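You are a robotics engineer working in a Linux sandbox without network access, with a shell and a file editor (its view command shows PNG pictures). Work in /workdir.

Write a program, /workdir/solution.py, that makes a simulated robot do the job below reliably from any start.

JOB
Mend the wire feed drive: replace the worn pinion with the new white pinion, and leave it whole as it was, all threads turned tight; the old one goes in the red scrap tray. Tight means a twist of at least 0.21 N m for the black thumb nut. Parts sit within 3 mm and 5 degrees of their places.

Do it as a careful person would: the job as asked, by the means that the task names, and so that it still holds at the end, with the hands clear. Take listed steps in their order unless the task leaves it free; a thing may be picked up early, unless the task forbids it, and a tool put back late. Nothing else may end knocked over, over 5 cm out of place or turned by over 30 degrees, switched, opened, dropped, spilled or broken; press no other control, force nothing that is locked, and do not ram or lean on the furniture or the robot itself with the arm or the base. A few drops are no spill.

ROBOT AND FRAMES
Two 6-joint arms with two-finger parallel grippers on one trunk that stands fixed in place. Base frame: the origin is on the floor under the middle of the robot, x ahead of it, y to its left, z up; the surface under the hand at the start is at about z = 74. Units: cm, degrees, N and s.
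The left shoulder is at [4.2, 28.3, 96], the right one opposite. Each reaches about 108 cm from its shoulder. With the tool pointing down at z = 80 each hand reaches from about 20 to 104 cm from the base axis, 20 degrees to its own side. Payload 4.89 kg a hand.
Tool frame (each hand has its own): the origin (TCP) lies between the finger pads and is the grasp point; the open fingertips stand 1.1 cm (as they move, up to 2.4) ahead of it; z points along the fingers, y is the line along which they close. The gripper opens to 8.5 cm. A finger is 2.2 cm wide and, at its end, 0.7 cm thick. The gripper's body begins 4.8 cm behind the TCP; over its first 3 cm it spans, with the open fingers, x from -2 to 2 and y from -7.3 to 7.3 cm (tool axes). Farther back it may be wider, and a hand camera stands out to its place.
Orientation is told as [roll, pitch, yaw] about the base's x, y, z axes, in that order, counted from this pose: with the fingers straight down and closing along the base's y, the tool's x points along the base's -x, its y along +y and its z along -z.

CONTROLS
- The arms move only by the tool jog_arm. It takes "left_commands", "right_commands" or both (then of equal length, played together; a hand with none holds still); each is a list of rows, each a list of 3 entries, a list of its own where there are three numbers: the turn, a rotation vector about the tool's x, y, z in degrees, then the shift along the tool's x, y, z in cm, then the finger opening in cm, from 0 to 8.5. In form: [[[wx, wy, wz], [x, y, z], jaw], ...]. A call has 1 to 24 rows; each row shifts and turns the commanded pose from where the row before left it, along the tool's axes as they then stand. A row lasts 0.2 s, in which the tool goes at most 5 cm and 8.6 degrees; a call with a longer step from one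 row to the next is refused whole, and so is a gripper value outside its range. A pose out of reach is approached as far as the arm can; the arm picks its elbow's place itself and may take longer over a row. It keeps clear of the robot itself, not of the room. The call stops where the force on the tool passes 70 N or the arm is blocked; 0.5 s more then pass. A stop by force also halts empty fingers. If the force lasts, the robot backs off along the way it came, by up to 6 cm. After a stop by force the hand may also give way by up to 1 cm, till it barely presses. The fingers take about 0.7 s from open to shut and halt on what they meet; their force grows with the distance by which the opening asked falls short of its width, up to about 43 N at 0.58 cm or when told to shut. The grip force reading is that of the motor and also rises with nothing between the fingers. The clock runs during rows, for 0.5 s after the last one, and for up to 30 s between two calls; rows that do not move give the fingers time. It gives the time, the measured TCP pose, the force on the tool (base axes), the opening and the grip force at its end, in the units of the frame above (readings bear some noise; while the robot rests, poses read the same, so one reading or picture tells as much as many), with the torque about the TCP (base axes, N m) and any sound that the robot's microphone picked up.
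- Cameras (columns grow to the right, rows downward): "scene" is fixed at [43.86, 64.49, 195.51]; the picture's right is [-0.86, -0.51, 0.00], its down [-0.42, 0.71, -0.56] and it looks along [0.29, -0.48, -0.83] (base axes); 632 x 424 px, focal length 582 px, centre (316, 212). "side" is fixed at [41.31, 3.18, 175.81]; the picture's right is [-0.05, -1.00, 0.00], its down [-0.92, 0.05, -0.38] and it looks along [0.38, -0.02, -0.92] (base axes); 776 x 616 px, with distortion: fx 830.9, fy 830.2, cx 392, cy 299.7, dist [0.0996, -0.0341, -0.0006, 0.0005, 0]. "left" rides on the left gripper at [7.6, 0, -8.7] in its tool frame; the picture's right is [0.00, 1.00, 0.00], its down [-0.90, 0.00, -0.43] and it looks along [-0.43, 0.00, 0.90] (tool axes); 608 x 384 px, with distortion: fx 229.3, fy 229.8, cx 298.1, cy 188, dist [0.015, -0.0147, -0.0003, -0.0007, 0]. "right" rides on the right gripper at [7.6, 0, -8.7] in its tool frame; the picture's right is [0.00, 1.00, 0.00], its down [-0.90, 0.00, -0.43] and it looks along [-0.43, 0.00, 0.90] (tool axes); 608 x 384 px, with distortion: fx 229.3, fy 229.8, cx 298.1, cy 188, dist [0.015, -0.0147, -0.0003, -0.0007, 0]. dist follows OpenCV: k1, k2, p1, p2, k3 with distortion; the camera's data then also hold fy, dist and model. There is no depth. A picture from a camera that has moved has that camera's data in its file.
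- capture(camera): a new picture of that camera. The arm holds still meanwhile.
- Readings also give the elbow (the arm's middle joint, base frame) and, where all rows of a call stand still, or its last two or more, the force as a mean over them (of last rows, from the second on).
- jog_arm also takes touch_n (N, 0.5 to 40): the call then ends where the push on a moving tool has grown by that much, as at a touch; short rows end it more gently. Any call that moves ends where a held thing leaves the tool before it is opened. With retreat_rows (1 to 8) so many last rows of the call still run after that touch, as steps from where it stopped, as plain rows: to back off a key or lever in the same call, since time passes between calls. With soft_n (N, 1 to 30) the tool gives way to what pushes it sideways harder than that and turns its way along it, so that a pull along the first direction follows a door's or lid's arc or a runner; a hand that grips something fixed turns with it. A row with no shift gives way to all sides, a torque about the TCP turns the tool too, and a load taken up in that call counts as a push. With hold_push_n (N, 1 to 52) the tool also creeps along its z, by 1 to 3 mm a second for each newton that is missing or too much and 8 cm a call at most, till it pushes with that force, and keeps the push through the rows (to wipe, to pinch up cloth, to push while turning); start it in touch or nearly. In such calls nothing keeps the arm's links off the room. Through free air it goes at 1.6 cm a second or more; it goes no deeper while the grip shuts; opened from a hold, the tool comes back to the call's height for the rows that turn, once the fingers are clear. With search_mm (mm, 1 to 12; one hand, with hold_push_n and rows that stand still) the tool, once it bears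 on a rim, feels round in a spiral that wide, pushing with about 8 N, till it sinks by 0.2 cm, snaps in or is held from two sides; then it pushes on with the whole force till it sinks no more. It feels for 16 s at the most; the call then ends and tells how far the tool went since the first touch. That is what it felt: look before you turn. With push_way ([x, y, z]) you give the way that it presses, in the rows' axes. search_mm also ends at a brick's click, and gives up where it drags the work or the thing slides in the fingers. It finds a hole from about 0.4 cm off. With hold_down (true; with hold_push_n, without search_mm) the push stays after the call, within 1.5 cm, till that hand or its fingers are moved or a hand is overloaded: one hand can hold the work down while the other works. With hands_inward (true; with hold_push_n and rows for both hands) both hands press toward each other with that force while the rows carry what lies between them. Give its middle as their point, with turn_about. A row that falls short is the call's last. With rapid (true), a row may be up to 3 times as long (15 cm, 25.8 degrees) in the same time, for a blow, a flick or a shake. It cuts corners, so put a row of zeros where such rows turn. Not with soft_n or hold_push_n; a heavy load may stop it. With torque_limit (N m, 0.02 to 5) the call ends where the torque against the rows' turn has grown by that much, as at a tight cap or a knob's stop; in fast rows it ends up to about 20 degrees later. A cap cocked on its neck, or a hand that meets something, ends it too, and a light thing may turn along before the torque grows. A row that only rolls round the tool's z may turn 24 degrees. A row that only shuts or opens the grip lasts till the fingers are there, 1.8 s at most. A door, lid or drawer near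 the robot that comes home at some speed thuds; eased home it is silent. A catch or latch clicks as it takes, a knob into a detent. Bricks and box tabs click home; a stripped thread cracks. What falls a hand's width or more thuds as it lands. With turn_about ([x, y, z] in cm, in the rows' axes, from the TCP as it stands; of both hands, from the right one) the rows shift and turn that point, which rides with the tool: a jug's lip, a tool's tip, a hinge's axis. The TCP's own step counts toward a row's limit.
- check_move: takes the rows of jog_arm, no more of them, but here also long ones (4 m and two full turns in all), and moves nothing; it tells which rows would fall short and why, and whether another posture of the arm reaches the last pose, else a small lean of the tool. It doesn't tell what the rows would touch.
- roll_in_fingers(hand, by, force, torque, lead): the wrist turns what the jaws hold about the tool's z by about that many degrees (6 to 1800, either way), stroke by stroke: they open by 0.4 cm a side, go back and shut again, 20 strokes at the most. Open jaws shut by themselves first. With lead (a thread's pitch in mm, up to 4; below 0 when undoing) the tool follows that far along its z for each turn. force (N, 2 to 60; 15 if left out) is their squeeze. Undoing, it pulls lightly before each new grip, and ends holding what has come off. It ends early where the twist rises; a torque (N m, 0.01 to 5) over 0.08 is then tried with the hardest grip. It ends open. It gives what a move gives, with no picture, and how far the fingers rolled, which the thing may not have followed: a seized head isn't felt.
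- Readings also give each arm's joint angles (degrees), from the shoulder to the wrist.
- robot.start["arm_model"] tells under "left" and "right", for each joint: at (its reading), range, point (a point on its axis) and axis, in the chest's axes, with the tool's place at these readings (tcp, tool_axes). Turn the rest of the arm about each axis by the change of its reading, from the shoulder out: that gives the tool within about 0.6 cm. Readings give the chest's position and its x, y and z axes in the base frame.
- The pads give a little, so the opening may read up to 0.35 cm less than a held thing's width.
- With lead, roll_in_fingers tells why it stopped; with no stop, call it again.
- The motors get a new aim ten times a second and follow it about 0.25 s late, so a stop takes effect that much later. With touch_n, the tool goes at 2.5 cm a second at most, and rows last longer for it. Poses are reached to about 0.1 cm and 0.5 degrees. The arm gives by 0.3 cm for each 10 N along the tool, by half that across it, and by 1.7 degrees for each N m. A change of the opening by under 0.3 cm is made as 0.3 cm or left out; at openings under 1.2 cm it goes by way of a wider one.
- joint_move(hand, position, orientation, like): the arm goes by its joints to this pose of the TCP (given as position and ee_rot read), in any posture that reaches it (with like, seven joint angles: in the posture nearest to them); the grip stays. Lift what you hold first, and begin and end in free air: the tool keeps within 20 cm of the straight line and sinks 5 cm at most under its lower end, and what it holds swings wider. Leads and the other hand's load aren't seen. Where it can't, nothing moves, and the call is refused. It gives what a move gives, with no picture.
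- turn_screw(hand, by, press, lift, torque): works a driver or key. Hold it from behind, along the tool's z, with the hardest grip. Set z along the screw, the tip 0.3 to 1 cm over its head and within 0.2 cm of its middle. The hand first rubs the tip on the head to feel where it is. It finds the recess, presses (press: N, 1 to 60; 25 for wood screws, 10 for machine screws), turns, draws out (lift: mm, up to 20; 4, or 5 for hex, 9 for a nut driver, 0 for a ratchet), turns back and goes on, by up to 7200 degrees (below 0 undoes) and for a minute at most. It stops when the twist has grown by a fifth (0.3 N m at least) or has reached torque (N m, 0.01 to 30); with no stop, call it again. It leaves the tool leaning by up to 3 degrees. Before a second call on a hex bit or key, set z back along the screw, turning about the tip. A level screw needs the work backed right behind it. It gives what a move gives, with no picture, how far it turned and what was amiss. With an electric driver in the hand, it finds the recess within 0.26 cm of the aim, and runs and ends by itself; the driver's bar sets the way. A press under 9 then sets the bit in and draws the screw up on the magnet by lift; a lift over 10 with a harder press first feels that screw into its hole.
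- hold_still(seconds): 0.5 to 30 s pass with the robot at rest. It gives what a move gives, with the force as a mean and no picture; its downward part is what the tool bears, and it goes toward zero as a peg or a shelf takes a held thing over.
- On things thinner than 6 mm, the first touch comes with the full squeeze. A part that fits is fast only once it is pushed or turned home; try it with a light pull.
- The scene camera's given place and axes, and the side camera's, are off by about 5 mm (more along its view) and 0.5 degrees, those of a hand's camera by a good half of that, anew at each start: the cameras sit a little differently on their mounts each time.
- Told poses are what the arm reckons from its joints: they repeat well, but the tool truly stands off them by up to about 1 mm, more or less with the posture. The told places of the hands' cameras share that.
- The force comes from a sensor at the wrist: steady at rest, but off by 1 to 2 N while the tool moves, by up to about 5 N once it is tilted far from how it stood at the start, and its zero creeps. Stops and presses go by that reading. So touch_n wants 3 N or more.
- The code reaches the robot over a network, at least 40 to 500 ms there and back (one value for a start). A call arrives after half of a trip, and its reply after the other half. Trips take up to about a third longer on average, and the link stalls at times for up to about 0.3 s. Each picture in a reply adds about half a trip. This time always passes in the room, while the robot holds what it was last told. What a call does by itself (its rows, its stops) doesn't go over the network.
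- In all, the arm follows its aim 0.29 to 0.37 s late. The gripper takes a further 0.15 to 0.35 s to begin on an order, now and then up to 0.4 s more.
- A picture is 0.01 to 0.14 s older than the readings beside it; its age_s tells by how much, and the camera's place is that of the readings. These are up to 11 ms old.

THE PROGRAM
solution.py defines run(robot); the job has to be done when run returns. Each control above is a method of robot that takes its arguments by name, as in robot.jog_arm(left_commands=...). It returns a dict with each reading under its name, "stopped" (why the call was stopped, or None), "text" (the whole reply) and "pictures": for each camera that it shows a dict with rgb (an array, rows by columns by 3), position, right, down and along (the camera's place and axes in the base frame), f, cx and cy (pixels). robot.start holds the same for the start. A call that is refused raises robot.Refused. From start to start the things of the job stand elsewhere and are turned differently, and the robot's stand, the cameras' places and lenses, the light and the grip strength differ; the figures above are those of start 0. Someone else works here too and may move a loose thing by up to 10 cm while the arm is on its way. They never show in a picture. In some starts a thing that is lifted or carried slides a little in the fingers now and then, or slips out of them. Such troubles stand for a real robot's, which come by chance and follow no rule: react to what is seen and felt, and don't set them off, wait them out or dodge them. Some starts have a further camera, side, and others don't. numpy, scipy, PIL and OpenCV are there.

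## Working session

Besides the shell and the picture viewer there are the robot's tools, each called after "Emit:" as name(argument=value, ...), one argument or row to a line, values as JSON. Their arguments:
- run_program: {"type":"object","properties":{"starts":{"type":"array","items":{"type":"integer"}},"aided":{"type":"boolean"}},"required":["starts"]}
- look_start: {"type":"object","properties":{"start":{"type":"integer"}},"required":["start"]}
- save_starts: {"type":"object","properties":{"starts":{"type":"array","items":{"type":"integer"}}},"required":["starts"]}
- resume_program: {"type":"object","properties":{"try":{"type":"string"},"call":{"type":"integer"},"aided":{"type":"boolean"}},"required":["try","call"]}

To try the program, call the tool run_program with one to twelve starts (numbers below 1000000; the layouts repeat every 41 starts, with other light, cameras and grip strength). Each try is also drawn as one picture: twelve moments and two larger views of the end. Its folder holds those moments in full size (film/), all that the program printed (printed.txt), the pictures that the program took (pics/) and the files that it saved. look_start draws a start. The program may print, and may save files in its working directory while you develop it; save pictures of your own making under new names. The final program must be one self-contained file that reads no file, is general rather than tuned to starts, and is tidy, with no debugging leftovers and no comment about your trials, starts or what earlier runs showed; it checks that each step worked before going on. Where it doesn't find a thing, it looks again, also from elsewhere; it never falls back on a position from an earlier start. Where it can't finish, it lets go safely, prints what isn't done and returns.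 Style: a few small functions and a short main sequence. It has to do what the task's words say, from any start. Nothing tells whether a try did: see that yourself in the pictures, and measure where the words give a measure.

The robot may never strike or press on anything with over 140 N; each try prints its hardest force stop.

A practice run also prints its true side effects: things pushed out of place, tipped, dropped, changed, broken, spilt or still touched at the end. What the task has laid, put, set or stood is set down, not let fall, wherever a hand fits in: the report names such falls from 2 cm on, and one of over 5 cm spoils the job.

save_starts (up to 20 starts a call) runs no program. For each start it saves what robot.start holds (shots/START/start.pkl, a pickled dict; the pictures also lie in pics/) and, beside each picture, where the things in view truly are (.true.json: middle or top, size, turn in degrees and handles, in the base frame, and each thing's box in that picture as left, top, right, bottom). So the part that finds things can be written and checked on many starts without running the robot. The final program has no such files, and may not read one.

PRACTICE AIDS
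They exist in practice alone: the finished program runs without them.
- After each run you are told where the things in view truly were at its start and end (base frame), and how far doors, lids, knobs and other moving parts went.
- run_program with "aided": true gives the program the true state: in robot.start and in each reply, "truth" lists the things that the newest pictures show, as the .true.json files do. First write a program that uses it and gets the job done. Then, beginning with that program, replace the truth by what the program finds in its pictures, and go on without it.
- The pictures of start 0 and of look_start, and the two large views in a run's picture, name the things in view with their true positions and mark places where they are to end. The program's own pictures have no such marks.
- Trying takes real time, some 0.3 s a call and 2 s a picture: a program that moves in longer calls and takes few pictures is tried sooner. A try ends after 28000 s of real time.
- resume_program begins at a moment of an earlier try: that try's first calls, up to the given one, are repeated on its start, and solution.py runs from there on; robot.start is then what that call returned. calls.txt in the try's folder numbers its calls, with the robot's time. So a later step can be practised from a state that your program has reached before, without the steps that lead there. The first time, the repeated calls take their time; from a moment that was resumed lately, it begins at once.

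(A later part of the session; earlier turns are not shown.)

```bash
cd /workdir && ls && wc -l src/* && cat build.sh && cat src/0_head.py src/a_eye.py
```

```text
__pycache__
build.sh
dev
pics
runs
shots
solution.py
src
start0
v
   16 src/0_head.py
  300 src/a_eye.py
  103 src/b_things.py
   95 src/c_arm.py
  215 src/d_find.py
  253 src/e_act.py
   89 src/z_job.py
 1071 total
#!/bin/sh
# build.sh dev|final
cd /workdir
if [ "$1" = final ]; then cat src/[0a-z]_*.py | grep -v '#DEV$' > solution.py
else cat src/0_*.py dev/hooks.py src/[a-z]_*.py $2 dev/tail.py > solution.py; fi
python -m py_compile solution.py && wc -l solution.py
"""Mends the wire feed drive: strips it, scraps the worn pinion and builds it up with the white one.

Units are cm, degrees and N. Poses are 4 x 4 matrices, in the base frame unless told otherwise.
Things are found by their colour and then placed exactly by fitting their edges to a hand's picture.
"""
from dataclasses import dataclass, replace
from itertools import product
from typing import NamedTuple

import cv2
import numpy as np
from numpy.linalg import inv, norm
from scipy.ndimage import label
from scipy.spatial.distance import cdist
from scipy.spatial.transform import Rotation

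# ------------------------------------------------------------------ geometry

DOWN = np.diag([-1.0, 1.0, -1.0, 1.0])


def pose(x=0.0, y=0.0, z=0.0, roll=0.0, pitch=0.0, yaw=0.0):
    T = np.eye(4)
    T[:3, :3] = Rotation.from_euler("xyz", [roll, pitch, yaw], degrees=True).as_matrix()
    T[:3, 3] = x, y, z
    return T


def numbers(T):
    """The six numbers that pose() takes."""
    return np.r_[T[:3, 3], Rotation.from_matrix(T[:3, :3]).as_euler("xyz", degrees=True)]


def apply(T, points):
    return np.asarray(points, float) @ T[:3, :3].T + T[:3, 3]


def apart(A, B):
    """The level distance between two poses."""
    return norm(A[:2, 3] - B[:2, 3])


def raised(T, z):
    """The pose, brought to height z."""
    return pose(z=z - T[2, 3]) @ T


def yaw_of(T):
    return np.degrees(np.arctan2(-T[0, 1], T[1, 1]))


def tilt_of(T):
    return np.degrees(np.arccos(np.clip(T[2, 2], -1, 1)))


class Piece(NamedTuple):
    """A shape is a list of upright discs and boxes; those without height are mere markings."""
    is_round: bool
    centre: np.ndarray
    half: np.ndarray
    teeth: float = 0.0      # by which 15 teeth stand out of a disc


def disc(r, z0, z1, x=0.0, y=0.0, teeth=0.0):
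    return Piece(True, np.array([x, y, (z0 + z1) / 2]), np.array([r, r, (z1 - z0) / 2]), teeth)


def box(half_x, half_y, z0, z1, x=0.0, y=0.0):
    return Piece(False, np.array([x, y, (z0 + z1) / 2]), np.array([half_x, half_y, (z1 - z0) / 2]))


def solids(shape):
    return [piece for piece in shape if piece.half[2] > 0]


def entry(shape, origin, rays, margin):
    """Where each ray first enters the shape, in ray lengths (inf: never)."""
    is_round, centre, half, _ = (np.array(column)[:, None] for column in zip(*solids(shape)))
    start, half = origin - centre, half + margin
    rays = np.where(np.abs(rays) < 1e-9, 1e-9, rays)
    near, far = ((-np.sign(rays) * half - start) / rays).max(2), ((np.sign(rays) * half - start) / rays).min(2)
    a, b = (rays[:, :2] ** 2).sum(1), start[:, 0, :2] @ rays[:, :2].T
    chord = np.sqrt(np.maximum(b * b - a * ((start[..., :2] ** 2).sum(2) - half[..., 0] ** 2), 0))
    near = np.where(is_round, np.maximum(near, (-b - chord) / a), near)
    far = np.where(is_round, np.minimum(far, (chord - b) / a), far)
    return np.where((near < far) & (near > 0), near, np.inf).min(0)


def edges(shape, eye=(99, 0, 0)):
    """Points on the shape's edges and outlines, with their tangents, for an eye in its frame."""
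    points, tangents, lines = [], [], []
    for is_round, centre, half, teeth in shape:
        up = half * [0, 0, 1]
        faces = [centre - up, centre + up] if half[2] else [centre]
        if is_round:
            a = np.linspace(0, 2 * np.pi, 90 if teeth else int(np.clip(half[0] * 32, 16, 64)), endpoint=False)
            ring = (half[0] + teeth * np.cos(7.5 * a[:, None]) ** 2) * np.c_[np.cos(a), np.sin(a), 0 * a]
            chords = np.roll(ring, 1, 0) - np.roll(ring, -1, 0)
            points += [face + ring for face in faces]
            tangents += [chords / norm(chords, axis=1)[:, None]] * len(faces)
            x, y, _ = eye - centre
            a = np.arctan2(y, x) + np.array([-1, 1]) * np.arccos(half[0] / max(half[0], np.hypot(x, y)))
            corners = half[0] * np.c_[np.cos(a), np.sin(a), 0 * a]
        else:
            corners = half * [[1, 1, 0], [1, -1, 0], [-1, -1, 0], [-1, 1, 0]]
            lines += [(face + corners[k], face + corners[k - 1]) for face in faces for k in range(4)]
        lines += [(faces[0] + corner, faces[1] + corner) for corner in corners if half[2]]
    starts, ends = np.transpose(lines, (1, 0, 2))
    lengths = norm(ends - starts, axis=1, keepdims=True)
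    counts = np.clip(lengths // 0.2, 2, 40)
    line, k = np.nonzero(np.arange(40) < counts)
    points.append(starts[line] + (ends - starts)[line] * (k[:, None] + 0.5) / counts[line])
    return np.vstack(points), np.vstack([*tangents, ((ends - starts) / lengths)[line]])


def bounds(shape, T):
    """The low and the high corner of the box round the shape at T."""
    points = apply(T, edges([piece._replace(teeth=0.0) for piece in shape])[0])
    return points.min(0), points.max(0)


def rested(shape, T, z):
    """The pose, raised or sunk until the shape's lowest point is at height z."""
    return pose(z=z - bounds(shape, T)[0][2]) @ T


def distance(shape, points):
    """How near the points come to the shape; below zero inside it."""
    nearest = np.inf
    for is_round, centre, half, _ in solids(shape):
        out = np.abs(points - centre)
        out = np.c_[norm(out[:, :2], axis=1), out[:, 2]] - half[1:] if is_round else out - half
        nearest = min(nearest, (norm(np.maximum(out, 0), axis=1) + np.minimum(out.max(1), 0)).min())
    return nearest


def gap(body, others):
    """The least gap between a body and the others. A body is a pair of shape and pose."""
    return min(distance(shape, apply(inv(T) @ U, np.vstack([other[0].centre, edges(solids(other))[0]])))
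               for each in others for (shape, T), (other, U) in ((body, each), (each, body)))


def gripper(opening):
    """The fingers, the palm and the camera in the tool's frame, a little oversize."""
    tip = np.sqrt(5.715 ** 2 - (opening / 2 - 0.48) ** 2) - 3.35
    shape = [box(3.8, 3.8, -16, -6.6), box(2.2, 3.0, -12, -6.6, x=7.6)]
    for side in (-1, 1):
        shape += [box(1.15, 0.42, tip - 3.8, tip, y=side * (opening / 2 + 0.33)),
                  box(0.9, 0.5, tip - 4, tip - 0.7, y=side * (opening / 2 + 1.0)),
                  box(1.8, 1.0, -8, tip - 3.7, y=side * (opening / 2 + 1.05)),
                  box(1.6, 2.1, -8, tip - 4.7, y=side * (opening / 2 + 2.8))]
    return shape


# -------------------------------------------------------------------- seeing

MAT = np.array([64.0, 100.0, 84.0])


def colour_masks(rgb):
    """Which pixels show which colour, with the light's cast taken out by way of the green mat."""
    rgb = cv2.GaussianBlur(rgb, (0, 0), 0.9) + 1
    hue, sat, _ = cv2.split(cv2.cvtColor(rgb, cv2.COLOR_RGB2HSV))
    green = rgb[(np.abs(hue - 145) < 45) & (sat > 0.18)]
    if len(green) > 2000:
        rgb = (rgb * MAT / MAT[1] / np.median(green / green[:, 1:2], axis=0)).astype(np.float32)
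    hue, sat, value = cv2.split(cv2.cvtColor(rgb, cv2.COLOR_RGB2HSV))

    def tinted(middle, span, least):
        return (np.abs((hue - middle + 180) % 360 - 180) < span) & (sat > least)

    mat = tinted(154, 24, 0.22)
    lit = mat & (value > 30)
    light = cv2.blur(np.where(lit, value, 0.01 * np.median(value)), (61, 61)) / cv2.blur(np.where(lit, 1, 0.01), (61, 61))
    brown = tinted(23, 14, 0.3)
    return {"mat": mat, "red": tinted(-2, 14, 0.5), "brass": tinted(62, 29, 0.4), "brown": brown,
            "blue": tinted(222, 20, 0.35), "steel": (sat < 0.2) | brown,
            "black": ~mat & (sat < 0.35) & (value < 0.95 * light) | (value < 0.33 * light),
            "white": (sat < 0.2) & (value > 0.6 * light)}


def grain_of(rgb):
    """Which way an edge runs through each pixel, as a vector of twice its angle that is as long as it is clear."""
    doubled = ((cv2.Sobel(rgb, -1, 1, 0) + 1j * cv2.Sobel(rgb, -1, 0, 1)) ** 2).sum(2) / 64
    doubled /= np.maximum(np.abs(doubled), 3 * (rgb.mean(2) + 15))
    return cv2.GaussianBlur(np.dstack([doubled.real, doubled.imag]), (0, 0), 0.7)


class View:
    """One picture of a hand's camera, with the hand that stands in it."""

    def __init__(self, picture, tool, opening, correction):
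        self.rgb = picture["rgb"].astype(np.float32)
        self.size = np.array(self.rgb.shape[1::-1])
        self.colours, self.grain = colour_masks(self.rgb), grain_of(self.rgb)
        self.lens = np.array([[picture["f"], 0, picture["cx"]],
                              [0, picture.get("fy", picture["f"]), picture["cy"]], [0, 0, 1]])
        self.distortion = np.array(picture.get("dist", np.zeros(5)), float)
        told = np.eye(4)
        told[:3] = np.c_[picture["right"], picture["down"], picture["along"], picture["position"]]
        self.correction, self.camera = correction, told @ correction
        self.eye = self.camera[:3, 3]
        self.hand = (gripper(opening), tool)

    def project(self, points):
        seen = apply(inv(self.camera), points)
        x, y = (seen[:, :2] / np.maximum(seen[:, 2:], 1e-3)).T
        k1, k2, p1, p2, k3 = self.distortion
        r2 = np.minimum(x * x + y * y, 3.0)
        k = 1 + r2 * (k1 + r2 * (k2 + r2 * k3))
        x, y = x * k + 2 * p1 * x * y + p2 * (r2 + 2 * x * x), y * k + p1 * (r2 + 2 * y * y) + 2 * p2 * x * y
        return np.c_[x, y, np.ones(len(x))] @ self.lens[:2].T

    def rays(self, pixels):
        flat = cv2.undistortPoints(np.asarray(pixels, float).reshape(-1, 1, 2), self.lens, self.distortion)[:, 0]
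        return np.c_[flat, np.ones(len(flat))] @ self.camera[:3, :3].T

    def depth(self, bodies, rays, margin=0.0):
        """Where the rays first meet one of the bodies."""
        return np.min([entry(shape, apply(inv(T), self.eye), rays @ T[:3, :3], margin) for shape, T in bodies], axis=0)

    def shows(self, points, bodies, margin=-0.02):
        """Which of the points lie in the picture, hidden neither by the hand nor by the bodies."""
        pixels = self.project(points)
        inside = ((pixels > 6) & (pixels < self.size - 6)).all(1)
        return inside & (self.depth([self.hand, *bodies], points - self.eye, margin) > 0.999)

    def sample(self, image, points):
        x, y = np.clip(self.project(points).round(), 0, self.size - 1).astype(int).T
        return image[y, x]

    def patches(self, colour, z, bridge=0.3):
        """The patches of a colour as rectangles at height z: (pose with y along its length, length, width)."""
        size = max(1, int(bridge * self.lens[0, 0] / (self.eye[2] - z))) | 1
        mask = cv2.morphologyEx(self.colours[colour].astype(np.uint8), cv2.MORPH_OPEN, np.ones((3, 3)))
        mask = cv2.morphologyEx(mask, cv2.MORPH_CLOSE, cv2.getStructuringElement(cv2.MORPH_ELLIPSE, (size, size)))
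        for outline in cv2.findContours(mask, cv2.RETR_CCOMP, cv2.CHAIN_APPROX_NONE)[0]:
            rays = self.rays(outline)
            if cv2.contourArea(outline, True) < -20 and rays[:, 2].max() < -0.2:
                flat = self.eye[:2] + rays[:, :2] * (z - self.eye[2]) / rays[:, 2:]
                (x, y), sides, angle = cv2.minAreaRect(flat.astype(np.float32))
                yield pose(x, y, z, yaw=angle - 90 * (sides[0] > sides[1])), max(sides), min(sides)

    def outline(self, shape, T, others):
        """The shape's visible edge points, their pixels, their normals there, and the length that each stands for."""
        points, tangents = edges(shape, apply(inv(T), self.eye))
        pixels = self.project(apply(T, points))
        along = self.project(apply(T, points + 0.01 * tangents)) - pixels
        keep = self.shows(apply(T, points), [(shape, T), *others]) & (norm(along, axis=1) > 0.01)
        points, pixels, along = points[keep], pixels[keep], along[keep]
        crowd = np.exp(-cdist(pixels, pixels, "sqeuclidean") / 4).sum(1)
        return points, pixels, along[:, ::-1] * [1, -1] / norm(along, axis=1)[:, None], 1 / crowd

    def discount(self, bodies):
        """Wipes the edges of things that are known, so that nothing else is seen in them."""
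        for shape, T in bodies:
            _, pixels, normals, _ = self.outline(shape, T, bodies)
            for pixel, along in zip(pixels, 4 * normals[:, ::-1] * [1, -1]):
                cv2.line(self.grain, (pixel - along).round().astype(int), (pixel + along).round().astype(int), (0, 0), 2)

    def support(self, shape, T, others, shifts):
        """How much of the shape's outline lies along edges in the picture, for each level shift of it."""
        points, pixels, normals, lengths = self.outline(shape, T, others)
        if not len(points):
            return np.zeros(len(shifts))
        slopes = [self.project(apply(T, points) + step) - self.project(apply(T, points) - step) for step in np.eye(3)[:2]]
        at = (pixels + np.tensordot(shifts / 2, slopes, 1)).astype(np.float32)
        doubled = (normals @ [1, 1j]) ** 2
        wanted = np.c_[doubled.real, doubled.imag] * lengths[:, None]
        return np.tensordot(cv2.remap(self.grain, at, None, cv2.INTER_LINEAR), wanted) - 0.2 * lengths.sum()

    def match(self, pixels, normals, reach):
        """Where the picture has an edge along each normal, in pixels from the given one, and how clearly (0 to 1)."""
        offsets = np.arange(-reach - 1, reach + 1.01, 0.5)
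        at = (pixels[:, None] + offsets[:, None] * normals[:, None]).astype(np.float32)
        colour = cv2.remap(self.rgb, at, None, cv2.INTER_CUBIC, borderMode=cv2.BORDER_REPLICATE)
        step = norm(colour[:, 2:] - colour[:, :-2], axis=2)
        peak = (step[:, 1:-1] >= step[:, :-2]) & (step[:, 1:-1] > step[:, 2:])
        best = (peak * np.sqrt(step[:, 1:-1]) * np.exp(-(offsets[2:-2] / (1.2 * reach)) ** 2)).argmax(1)
        rows = np.arange(len(best))
        a, b, c = (step[rows, best + k] for k in range(3))
        clarity = peak[rows, best] * b / np.sqrt(colour[rows, best + 2].mean(1).clip(0) + 15) / 2
        return offsets[2 + best] + 0.25 * np.clip((a - c) / (a - 2 * b + c - 1e-6), -1, 1), np.minimum(clarity, 1) ** 2


def fit(views, shape, start, spread, reaches, others=()):
    """Fits a shape's edges to the views; gives its pose, the camera's correction, and the length found and sought.

    spread tells how far off the start may be: six numbers for the pose (base axes), then six for the camera.
    reaches tells, round by round, how many pixels far an edge is looked for.
    """
    spread = np.r_[spread, np.zeros(12 - len(spread))]
    free, x = np.flatnonzero(spread), np.zeros(12)
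    pivot = pose(*apply(start, shape[0].centre))

    def moved(x):
        return pivot @ pose(*x[:6]) @ inv(pivot) @ start

    def placed(view, x):
        return view.camera @ inv(view.camera @ pose(*x[6:])) @ moved(x)

    for reach in reaches:
        normal, pull = np.diag(spread[free] ** -2.0), -x[free] / spread[free] ** 2
        found = sought = 0.0
        for view in views:
            points, pixels, normals, lengths = view.outline(shape, placed(view, x), others)
            if len(points):
                miss, clarity = view.match(pixels, normals, reach)
                nudged = [view.project(apply(placed(view, x + 1e-4 * np.eye(12)[k]), points)) for k in free]
                slopes = ((nudged - pixels) * normals).sum(2) / 1e-4
                weight = 2 * lengths * clarity / (1 + (miss / (0.35 * reach)) ** 2) / reach ** 2
                normal, pull = normal + (slopes * weight) @ slopes.T, pull + slopes @ (weight * miss)
                found, sought = found + lengths @ (clarity * np.exp(-(miss / 1.2) ** 2)), sought + lengths.sum()
        x[free] += np.linalg.solve(normal, pull)
    return moved(x), pose(*x[6:]), found, sought
```

```bash
cd /workdir && cat src/b_things.py src/c_arm.py
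```

```text
# ---------------------------------------------------------------- the things

# The drive's frame lies on the table under the pinion's shaft, with x toward the motor.
PLATE = [box(6.73, 9.7, 0, 7.07, x=2.17)]
FRAME = PLATE + [piece for s in (-1, 1) for piece in (
    disc(1.51, 7.8, 9.11, 6.72, 3.81 * s), box(0.83, 0.83, 7, 9.39, 2.07, 8.14 * s),
    disc(0.49, 7.09, 7.09, -3.61, 8.83 * s), disc(0.49, 7.09, 7.09, 8.03, 8.83 * s))]
FITTINGS = [disc(0.33, 7, 9.9), box(1.1, 1.0, 7, 8, x=3.45), box(0.55, 0.32, 8, 9.9, x=3.45), box(4.2, 2.7, 0, 6, x=13)] + [
    piece for s in (-1, 1) for piece in (
        disc(1.7, 7, 7.85, y=3.2 * s), disc(0.62, 7, 10.3, y=3.2 * s), disc(0.36, 7, 12.8, y=3.2 * s),
        box(0.6, 2.0, 7, 7.7, 6.72, 5.9 * s), disc(0.55, 7.7, 8.2, 6.72, 7.2 * s), box(0.3, 1.85, 8.1, 8.7, 2.07, 7.95 * s))]
CARD = [box(5, 40, 0, 6, x=20), box(5, 40, 6, 28, x=22)]     # somewhere in here stands the instruction card
TRAY = [box(5, 7, 0, 0.4)] + [piece for s in (-1, 1) for piece in (box(0.15, 7, 0, 3, x=4.85 * s), box(5, 0.15, 0, 3, y=6.85 * s))]
TABLE = 74.0
PLATE_TOP, BAR_TOP, TRAY_FLOOR = 7.05, 11.4, 0.4
LOW, CLEAR = 4.5, 13.8      # over the table: above all loose parts, and above all of the drive
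TRAVEL = 17.5               # over the table: the tool's height on its way
ROUND = tuple(range(0, 360, 30))


@dataclass(eq=False)
class Part:
    """A loose part. Its frame lies in its underside, on the axis of its bore."""
    name: str
    colour: str
    shape: list
    seat: np.ndarray            # its place in the drive's frame
    grip: np.ndarray            # the tool's pose in its frame
    width: float                # between the fingers
    turns: tuple                # about its axis, that leave it as it is
    rests: tuple                # roll and pitch with which it can lie if it is not upright
    pose: np.ndarray = None     # where it was last known to be
    fast: bool = True           # made fast in its seat

    @property
    def body(self):
        return self.shape, self.pose


def make_parts():
    """The drive's parts in the order in which they come off, and the new pinion."""
    nut = Part("thumb nut", "black", [disc(1.38, 0.5, 1.6), disc(0.9, 0, 0.5), disc(0.41, 1.6, 1.6), disc(0.41, 0, 0)],
               pose(z=BAR_TOP), pose(z=2.62) @ DOWN, 2.7, ROUND, ((0, 90), (0, 180)))
    bar = Part("bearing bar", "red", [box(1.5, 5.2, 0, 1), disc(0.46, 1, 1, y=-3.2), disc(0.46, 1, 1, y=3.2)],
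               pose(z=10.4), pose(z=2.52, yaw=90) @ DOWN, 3.0, (0, 180), ((0, -90),))
    roller = Part("feed roller", "steel", [disc(1.96, 0, 1.42), disc(1.16, 1.42, 2.43), disc(0.72, 2.43, 2.43), disc(0.72, 0, 0),
                                           disc(1.45, 1.42, 1.42), disc(1.73, 1.42, 1.42), disc(1.96, 0.6, 0.6), disc(1.96, 0.82, 0.82)],
                  pose(z=7.9), pose(z=3.88, yaw=90) @ DOWN, 2.28, ROUND, ((0, 90), (0, 128), (0, 180)))
    guide = Part("wire guide", "brass", [box(1.14, 0.9, 0, 2.33), box(0.59, 0.89, 0, 1.0, x=-1.73),
                                         box(0.68, 0.43, 2.33, 2.33), box(0.68, 0.43, 0, 0)],
                 pose(3.45, 0, 8.0), pose(z=3.0) @ DOWN, 1.82, (0,), ((90, 0), (-90, 0), (0, 90), (0, -90), (0, -132), (0, 180)))
    cap = Part("cap", "blue", [disc(0.91, 0, 1.23), disc(0.4, 0, 0)],
               pose(z=9.0), pose(z=2.52, yaw=90) @ DOWN, 1.88, ROUND, ((0, 90), (0, 180)))
    worn = Part("worn pinion", "brown", [disc(1.42, 0, 0.8), disc(0.92, 0.8, 1.9), disc(0.42, 1.9, 1.9), disc(0.42, 0, 0)],
                pose(z=7.1), pose(z=3.32, yaw=90) @ DOWN, 1.85, ROUND, ((0, 90), (0, 114), (0, 180)))
    new = replace(worn, name="white pinion", colour="white", shape=[disc(1.42, 0, 0.8, teeth=0.25), *worn.shape[1:]],
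                  seat=pose(z=7.1, yaw=15), grip=pose(z=3.32, yaw=75) @ DOWN, turns=tuple(range(0, 360, 24)), fast=False)

    def pair(part):
        return [replace(part, name=f"{side} {part.name}", seat=pose(y=y) @ part.seat)
                for side, y in (("right", -3.2), ("left", 3.2))]

    return [*pair(nut), bar, *pair(roller), guide, cap, worn], new


class Bench:
    """What is known of the table: the poses of the drive, the tray and the parts, and the bare places."""

    def __init__(self, parts):
        self.parts, self.drive, self.tray, self.places = parts, None, None, []

    @property
    def table(self):
        return TABLE if self.drive is None else self.drive[2, 3]

    def bodies(self, but=None):
        """All that can hide something or be run into."""
        fixed = [(FRAME + FITTINGS, self.drive), (CARD, self.drive), (TRAY, self.tray)]
        return [(shape, T) for shape, T in fixed + [p.body for p in self.parts if p is not but] if T is not None]

    def over_drive(self, T, margin=0.0):
        return distance(PLATE, apply(inv(self.drive), [T[:3, 3]]) * [1, 1, 0]) <= margin

    def over_tray(self, T):
        return self.tray is not None and (np.abs(apply(inv(self.tray), T[:3, 3])[:2]) < (4.7, 6.7)).all()

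    def floor(self, T):
        return self.table + PLATE_TOP * self.over_drive(T) + TRAY_FLOOR * self.over_tray(T)

    def over_seat(self, part):
        """How far up its post the part sits (inf: it is not on its post)."""
        seat = self.drive @ part.seat
        turned = min(abs(yaw_of(inv(seat) @ part.pose @ pose(yaw=turn))) for turn in part.turns) * (len(part.turns) < 3)
        on_post = apart(seat, part.pose) < 0.3 and tilt_of(part.pose) < 5 and turned < 5
        return abs((part.pose - seat)[2, 3]) if on_post else np.inf


def whole_drive(parts):
    """The shape that the assembled drive shows from above."""
    shown = [p for p in parts if p.colour in ("black", "red", "brass")]
    return FRAME + [piece._replace(centre=apply(p.seat, piece.centre)) for p in shown for piece in p.shape]


# ------------------------------------------------------------------- the arm

class Trouble(Exception):
    """A step went wrong; a fresh look and another try may mend it."""


def hand_pose(x, y, z, yaw=0.0, pitch=0.0):
    return pose(x, y, z, 0, pitch, yaw) @ DOWN


class Arm:
    def __init__(self, robot, side):
        self.robot, self.side, self.outward = robot, side, 1 if side == "left" else -1
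        self.correction = np.eye(4)     # from the camera's told place to its true one
        self.part = self.hold = None    # what the fingers carry, and its pose in the tool's frame
        self.least_width = 0.0          # below which they have lost it
        self.sounds = []
        self.read(robot.start)
        self.jaw = min(self.width, 8.5)

    def read(self, reply):
        self.tool = pose(*reply[f"{self.side}_position"], *reply[f"{self.side}_ee_rot"]) @ DOWN
        self.width = reply[f"{self.side}_grip_width"]
        self.twist = reply[f"{self.side}_wrist_torque"][2]
        self.stopped = reply.get("stopped") or ""
        self.sounds.append(reply.get("heard") or "")
        self.reply = reply  #DEV

    def play(self, steps, **options):
        """Plays steps, each a pose in the tool's frame. Tells whether they were stopped."""
        rows = [[Rotation.from_matrix(step[:3, :3]).as_rotvec(degrees=True).tolist(), step[:3, 3].tolist(), float(self.jaw)]
                for step in steps]
        for first in range(0, len(rows), 24):
            try:
                self.read(self.robot.jog_arm(**{f"{self.side}_commands": rows[first:first + 24]}, **options))
            except self.robot.Refused as refusal:
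                raise Trouble(f"a move was refused: {refusal}")
            trace(self, options)  #DEV
            if self.part and (self.width < self.least_width or "left the tool" in self.stopped):
                raise Trouble(f"the {self.forget_part().name} slipped from the fingers")
            if self.stopped:
                return True
        return False

    def forget_part(self):
        part, self.part = self.part, None
        part.pose = self.tool @ self.hold
        return part

    def steps(self, goals, length, ease=(1.0,)):
        way = [numbers(self.tool @ DOWN)]
        for goal in goals:
            goal = numbers(goal @ DOWN)
            count = max(norm((goal - way[-1])[:3]) / length, norm((goal - way[-1])[3:]) / 8, 1)
            way += list(np.linspace(way[-1], goal, int(np.ceil(count)) + 1)[1:])
        way[-1:] = [way[-2] + share * (way[-1] - way[-2]) for share in ease]
        return [inv(pose(*a) @ DOWN) @ pose(*b) @ DOWN for a, b in zip(way, way[1:])]

    def move(self, *goals, within=0.4):
        """Goes through free air, by way of the given poses."""
        for way in (goals, goals[-1:]):
            if self.play(self.steps(way, 2.5 if self.part else 4.0, ease=(0.6, 1.0, 1.0))):
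                break
            if norm((self.tool - goals[-1])[:3, 3]) < within:
                return
        raise Trouble(f"the {self.side} hand did not get to {goals[-1][:3, 3].round()}")

    def feel(self, goal, force):
        """Goes slowly toward a pose until it meets that force. Tells whether it did."""
        return self.play(self.steps([goal], 0.3), touch_n=force)

    def spin(self, degrees, sink=0.0, per_row=24.0, **options):
        """Rolls clockwise as seen from above while it sinks. Gives the degrees rolled."""
        rows, before = max(1, int(np.ceil(abs(degrees) / per_row))), yaw_of(self.tool)
        self.play([pose(z=sink / rows, yaw=degrees / rows)] * rows, **options)
        return before - yaw_of(self.tool)

    def grip(self, opening):
        self.jaw = min(opening, 8.5)
        self.play([np.eye(4)])

    def travel(self, goal, z, within=0.4):
        """Rises to height z, goes over the goal and sinks to it."""
        z = max(z, goal[2, 3])
        rise = [raised(self.tool, z)] if self.tool[2, 3] < z - 0.3 else []
        self.move(*rise, *([raised(goal, z)] if goal[2, 3] < z else []), goal, within=within)

    def look_from(self, goal, z):
        self.jaw = 8.5
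        self.travel(goal, z, within=np.inf)
        picture = self.robot.capture(camera=self.side)["pictures"][self.side]
        keep_view(self, picture)  #DEV
        return View(picture, self.tool, self.width, self.correction)
```

```bash
cd /workdir && cat src/d_find.py
```

```text
# ------------------------------------------------------------------- finding

FINGERTIPS = 2.38   # shut, ahead of the tool's origin
SEARCH = [(-12, 0), (2, 17), (2, -17), (-24, 16), (-24, -16), (-10, 36), (-10, -34), (8, 0)]


def survey(arm, bench, places):
    """Wide views of the table from these places, one after the other."""
    for x, y in places:
        yield arm.look_from(hand_pose(x, y, bench.table + 32, pitch=-15), bench.table + TRAVEL)


def drive_in(view, shape):
    """The drive's pose if the view shows it, going by its red bar."""
    guesses = [raised(T, TABLE) @ pose(yaw=turn) for T, length, width in view.patches("red", TABLE + BAR_TOP, 3.5)
               if 8.5 < length < 12.5 and width < 6.5 for turn in (0, 180)]
    fits = [fit([view], shape, T, (1, 1, 0.5, 0, 0, 10), (9, 7, 5, 4, 3, 2, 2)) for T in guesses]
    fits = [(found, T) for T, _, found, sought in fits if found > max(0.35 * sought, 25)]
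    note("drive_in", [(round(a), numbers(T)) for a, T in fits])  #DEV
    return max(fits, key=lambda pair: pair[0])[1] if fits else None


def tray_in(view, table):
    """The tray's pose if the view shows it whole."""
    for T, length, width in view.patches("red", table + 3, 1.0):
        corners = apply(T, [[-5, -7, 0], [-5, 7, 0], [5, -7, 0], [5, 7, 0]])
        if 12.5 < length < 17.5 and 8.5 < width < 13 and view.shows(corners, []).all():
            return fit([view], [box(5, 7, 0, 3)], raised(T, table), (1, 1, 0, 0, 0, 8), (9, 6, 4, 3, 2))[0]
    return None


def views_round(arm, T, yaws):
    x, y, z = T[:3, 3]
    return [arm.look_from(hand_pose(x, y + 2.5 * (-1) ** k, z + TRAVEL + 0.5, yaw), z + TRAVEL) for k, yaw in enumerate(yaws)]


def calibrate(arm, views, shape, T):
    """Learns from views all round a thing both where it is and where the camera sits on the hand."""
    spread = (1, 1, 0, 0, 0, 3, 0.3, 0.3, 0.3, 0.4, 0.4, 0.4)
    T, correction, found, sought = fit(views, shape, T, spread, (12, 9, 7, 5, 4, 3, 2, 2, 2))
    note("calibrate", numbers(T), numbers(correction), found, sought)  #DEV
    if found <= 0.45 * sought:
        raise Trouble(f"the {arm.side} camera's views do not agree")
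    arm.correction = views[0].correction @ correction
    return T


def find_drive(arm, bench):
    """Finds the drive by eye and its height by touch."""
    shape = whole_drive(bench.parts)
    for view in survey(arm, bench, [(66, 12), (66, 32), (66, -8), (54, 12), (76, 22)]):
        T = drive_in(view, shape)
        if T is not None:
            break
    else:
        raise Trouble("the drive was not found")
    views = views_round(arm, raised(T, TABLE), (-135, -45, 45, 130))
    T = calibrate(arm, views, shape, raised(T, TABLE))
    tips_on_bar = T @ hand_pose(0, 0, BAR_TOP + FINGERTIPS, 90)
    arm.grip(0.0)
    arm.travel(pose(z=2) @ tips_on_bar, TABLE + TRAVEL)
    if not arm.feel(pose(z=-2) @ tips_on_bar, 4):
        raise Trouble("the drive was not felt where it was seen")
    bench.drive = calibrate(arm, views, shape, pose(z=(arm.tool - tips_on_bar)[2, 3]) @ T)
    arm.move(raised(arm.tool, bench.table + TRAVEL))
    for part in bench.parts:
        if part.fast:
            part.pose = bench.drive @ part.seat
    return True


def find_tray(arm, bench):
    x, y = (bench.drive @ pose(0, 30 * arm.outward) if bench.tray is None else bench.tray)[:2, 3]
    for view in survey(arm, bench, [(x - 8, y), (x - 8, y - 15), (x - 8, y + 15), (x - 20, y)]):
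        bench.tray = tray_in(view, bench.table)
        note("tray", None if bench.tray is None else numbers(bench.tray))  #DEV
        if bench.tray is not None:
            return
    raise Trouble("the tray was not found")


def find_bare_places(arm, bench):
    """Notes where the mat in front of the drive is bare."""
    view = arm.look_from(bench.drive @ hand_pose(-16, 0, TRAVEL + 8), bench.table + TRAVEL)
    patch = np.mgrid[-3:3.1:0.3, -3:3.1:0.3, 0:1].reshape(3, -1).T
    places = [bench.drive @ pose(x, y) for x in range(-28, -13, 2) for y in range(-24, 33, 2)]
    bench.places = [T for T in places
                    if view.sample(view.colours["mat"], apply(T, patch)).min() > 0.5 and view.shows(apply(T, patch), []).all()]


def spots(view, bench, part):
    """Places 3 cm apart, on the table or the plate, where the view shows the part's colour on nothing that is known."""
    grid = np.mgrid[-45:15:0.25, -60:60:0.25, 1:2]
    ground = grid.reshape(3, -1).T
    on_plate = (np.abs(ground - PLATE[0].centre) < PLATE[0].half).all(1)
    points = apply(bench.drive, ground + np.outer(on_plate, [0, 0, PLATE_TOP]))
    seen = view.sample(view.colours[part.colour], points)
    seen[seen] = view.shows(points[seen], bench.bodies(but=part), 0.5)
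    lumps = label((seen & ~on_plate).reshape(grid.shape[1:]))[0].ravel()
    seen &= on_plate | (np.bincount(lumps)[lumps] < 1200)
    cells, counts = np.unique(np.c_[3 * np.round(points[:, :2] / 3), on_plate][seen], axis=0, return_counts=True)
    return {(x, y, bench.table + PLATE_TOP * high + TRAY_FLOOR * bench.over_tray(pose(x, y))) for x, y, high in cells[counts > 7]}


def lying_poses(part):
    """For each way in which the part can lie on a level floor: its poses, with its middle over the origin."""
    span = norm(np.subtract(*bounds(part.shape, np.eye(4))))
    for roll, pitch in ((0, 0), *part.rests):
        T = pose(roll=roll, pitch=pitch)
        low, high = bounds(part.shape, T)
        if pitch % 180 or len(part.turns) < 3:
            yaws = np.arange(0, 360, 50 / span)
        else:
            yaws = range(0, 24, 4) if part.shape[0].teeth else [0]
        yield [pose(yaw=yaw) @ pose(*-(low + high)[:2] / 2, -low[2]) @ T for yaw in yaws]


def leaning_poses(part, T):
    """Poses near T that a part may take where it leans on something."""
    middle, floor = pose(*apply(T, part.shape[0].centre)), bounds(part.shape, T)[0][2]
    return [rested(part.shape, middle @ pose(roll=roll, pitch=pitch) @ inv(middle) @ T, floor + rise)
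            for roll, pitch, rise in product(range(-30, 31, 15), range(-30, 31, 15), (0, 0.8))]


def best_shifted(views, part, poses):
    """Of these poses, each shifted about on a level grid, the one that the views support best, after its support."""
    shifts = np.mgrid[-2:2.1:0.2, -2:2.1:0.2].reshape(2, -1).T
    supports = np.array([sum(view.support(part.shape, T, [], shifts) for view in views) for T in poses])
    k, shift = np.unravel_index(supports.argmax(), supports.shape)
    return supports.max(), pose(*shifts[shift]) @ poses[k]


def guesses(views, bench, part, near):
    """The likeliest poses of the part near a place, each with its spread."""
    turn = 10 * (part.turns != ROUND)
    yield bench.drive @ part.seat, (0.1, 0.1, 0.5, 0, 0, turn)
    places = [pose(*spot) for spot in set().union(*[spots(view, bench, part) for view in views])]
    ranked = [best_shifted(views, part, place @ np.array(poses))
              for place, poses in product(places, lying_poses(part)) if apart(place, near) < 8]
    tried = []
    for _, T in sorted(ranked, key=lambda pair: -pair[0]):
        if len(tried) < 8 and all(norm(T - other) > 0.6 for other in tried):
            room = gap((part.shape, T), bench.bodies(but=part))
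            if room > -0.5:
                tried.append(T)
                yield T, (0.3, 0.3, 0.03, 0, 0, 10 * (tilt_of(T) % 180 > 1) or turn)
            if -0.5 < room < 0.3:
                yield best_shifted(views, part, leaning_poses(part, T))[1], (0.3, 0.3, 0.3, 8, 8, 8)


def colours_seen(view, part, T, others):
    """Whether the part's colour is seen, for each pixel that it would cover at T, and for each pixel round those."""
    corners = view.project(apply(T, edges(part.shape)[0]))
    low, high = np.clip([corners.min(0) - 8, corners.max(0) + 8], 0, view.size - 1).astype(int)
    pixels = np.mgrid[low[0]:high[0] + 1, low[1]:high[1] + 1].reshape(2, -1).T
    rays = view.rays(pixels)
    inner, outer = (view.depth([(part.shape, T)], rays, margin) < view.depth([view.hand, *others], rays) for margin in (0, 0.6))
    coloured = view.colours[part.colour][pixels[:, 1], pixels[:, 0]]
    return coloured[inner], coloured[outer & ~inner]


def rate(views, part, start, spread, others):
    """Fits the part to the views. Gives a score, above zero if it is believable, and the pose."""
    T, _, found, sought = fit(views, part.shape, start, spread, (5, 4, 3, 2, 2), others)
    if sought < 15:
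        return 0.0, T
    inner, outer = (np.concatenate([[0], *each]).mean() for each in zip(*[colours_seen(view, part, T, others) for view in views]))
    support = sum(view.support(part.shape, T, others, np.zeros((1, 2)))[0] for view in views)
    score = found + support + sought * (0.3 * (inner - outer) - 0.5)
    RANKS.append((score, found / sought, support, inner, T, outer, sought))  #DEV
    return score * (inner > 0.4) - 3 * (spread[3] > 0), T


def part_in(views, bench, part, near):
    """The part's pose if the views show it near a place."""
    others = bench.bodies(but=part)
    for view in views:
        view.discount(others)
    score, T = max((rate(views, part, *guess, others) for guess in guesses(views, bench, part, near)), key=lambda pair: pair[0])
    show_ranks(RANKS, bench, part); RANKS.clear()  #DEV
    return T if score > 0 else None


def leads(arm, bench, part):
    """Where to look closely for a part: where it was last, and then wherever wide views round the drive show its colour."""
    last = bench.drive if part.pose is None else part.pose
    if part.pose is not None:
        yield last
    for x, y in SEARCH:
        view = arm.look_from(bench.drive @ hand_pose(x, arm.outward * y, TRAVEL + 8), bench.table + TRAVEL)
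        yield from sorted((pose(*spot) for spot in spots(view, bench, part)), key=lambda T: apart(T, last))


def close_views(arm, bench, T):
    x, y, _ = apply(inv(bench.drive), T[:3, 3])
    stands = [bench.drive @ hand_pose(min(x, 8), y + side, 0) for side in (5, -5)]
    z = bench.table + (TRAVEL if any(bench.over_drive(T, 9) for T in stands) else 10)
    return [arm.look_from(raised(T, z), level) for T, level in zip(stands, (bench.table + TRAVEL, z))]


def find(arm, bench, part):
    """Finds where a part is and how it lies, from two close views."""
    looked = []
    for lead in leads(arm, bench, part):
        if all(apart(lead, T) > 5 for T in looked):
            looked.append(lead)
            T = part_in(close_views(arm, bench, lead), bench, part, lead)
            if T is not None and apart(T, lead) > 4:
                T = part_in(close_views(arm, bench, T), bench, part, T)
            if T is not None:
                note("found", part.name, numbers(inv(bench.drive) @ T), "tilt", round(tilt_of(T)))  #DEV
                part.pose = T
                return
    raise Trouble(f"the {part.name} was not found")
```

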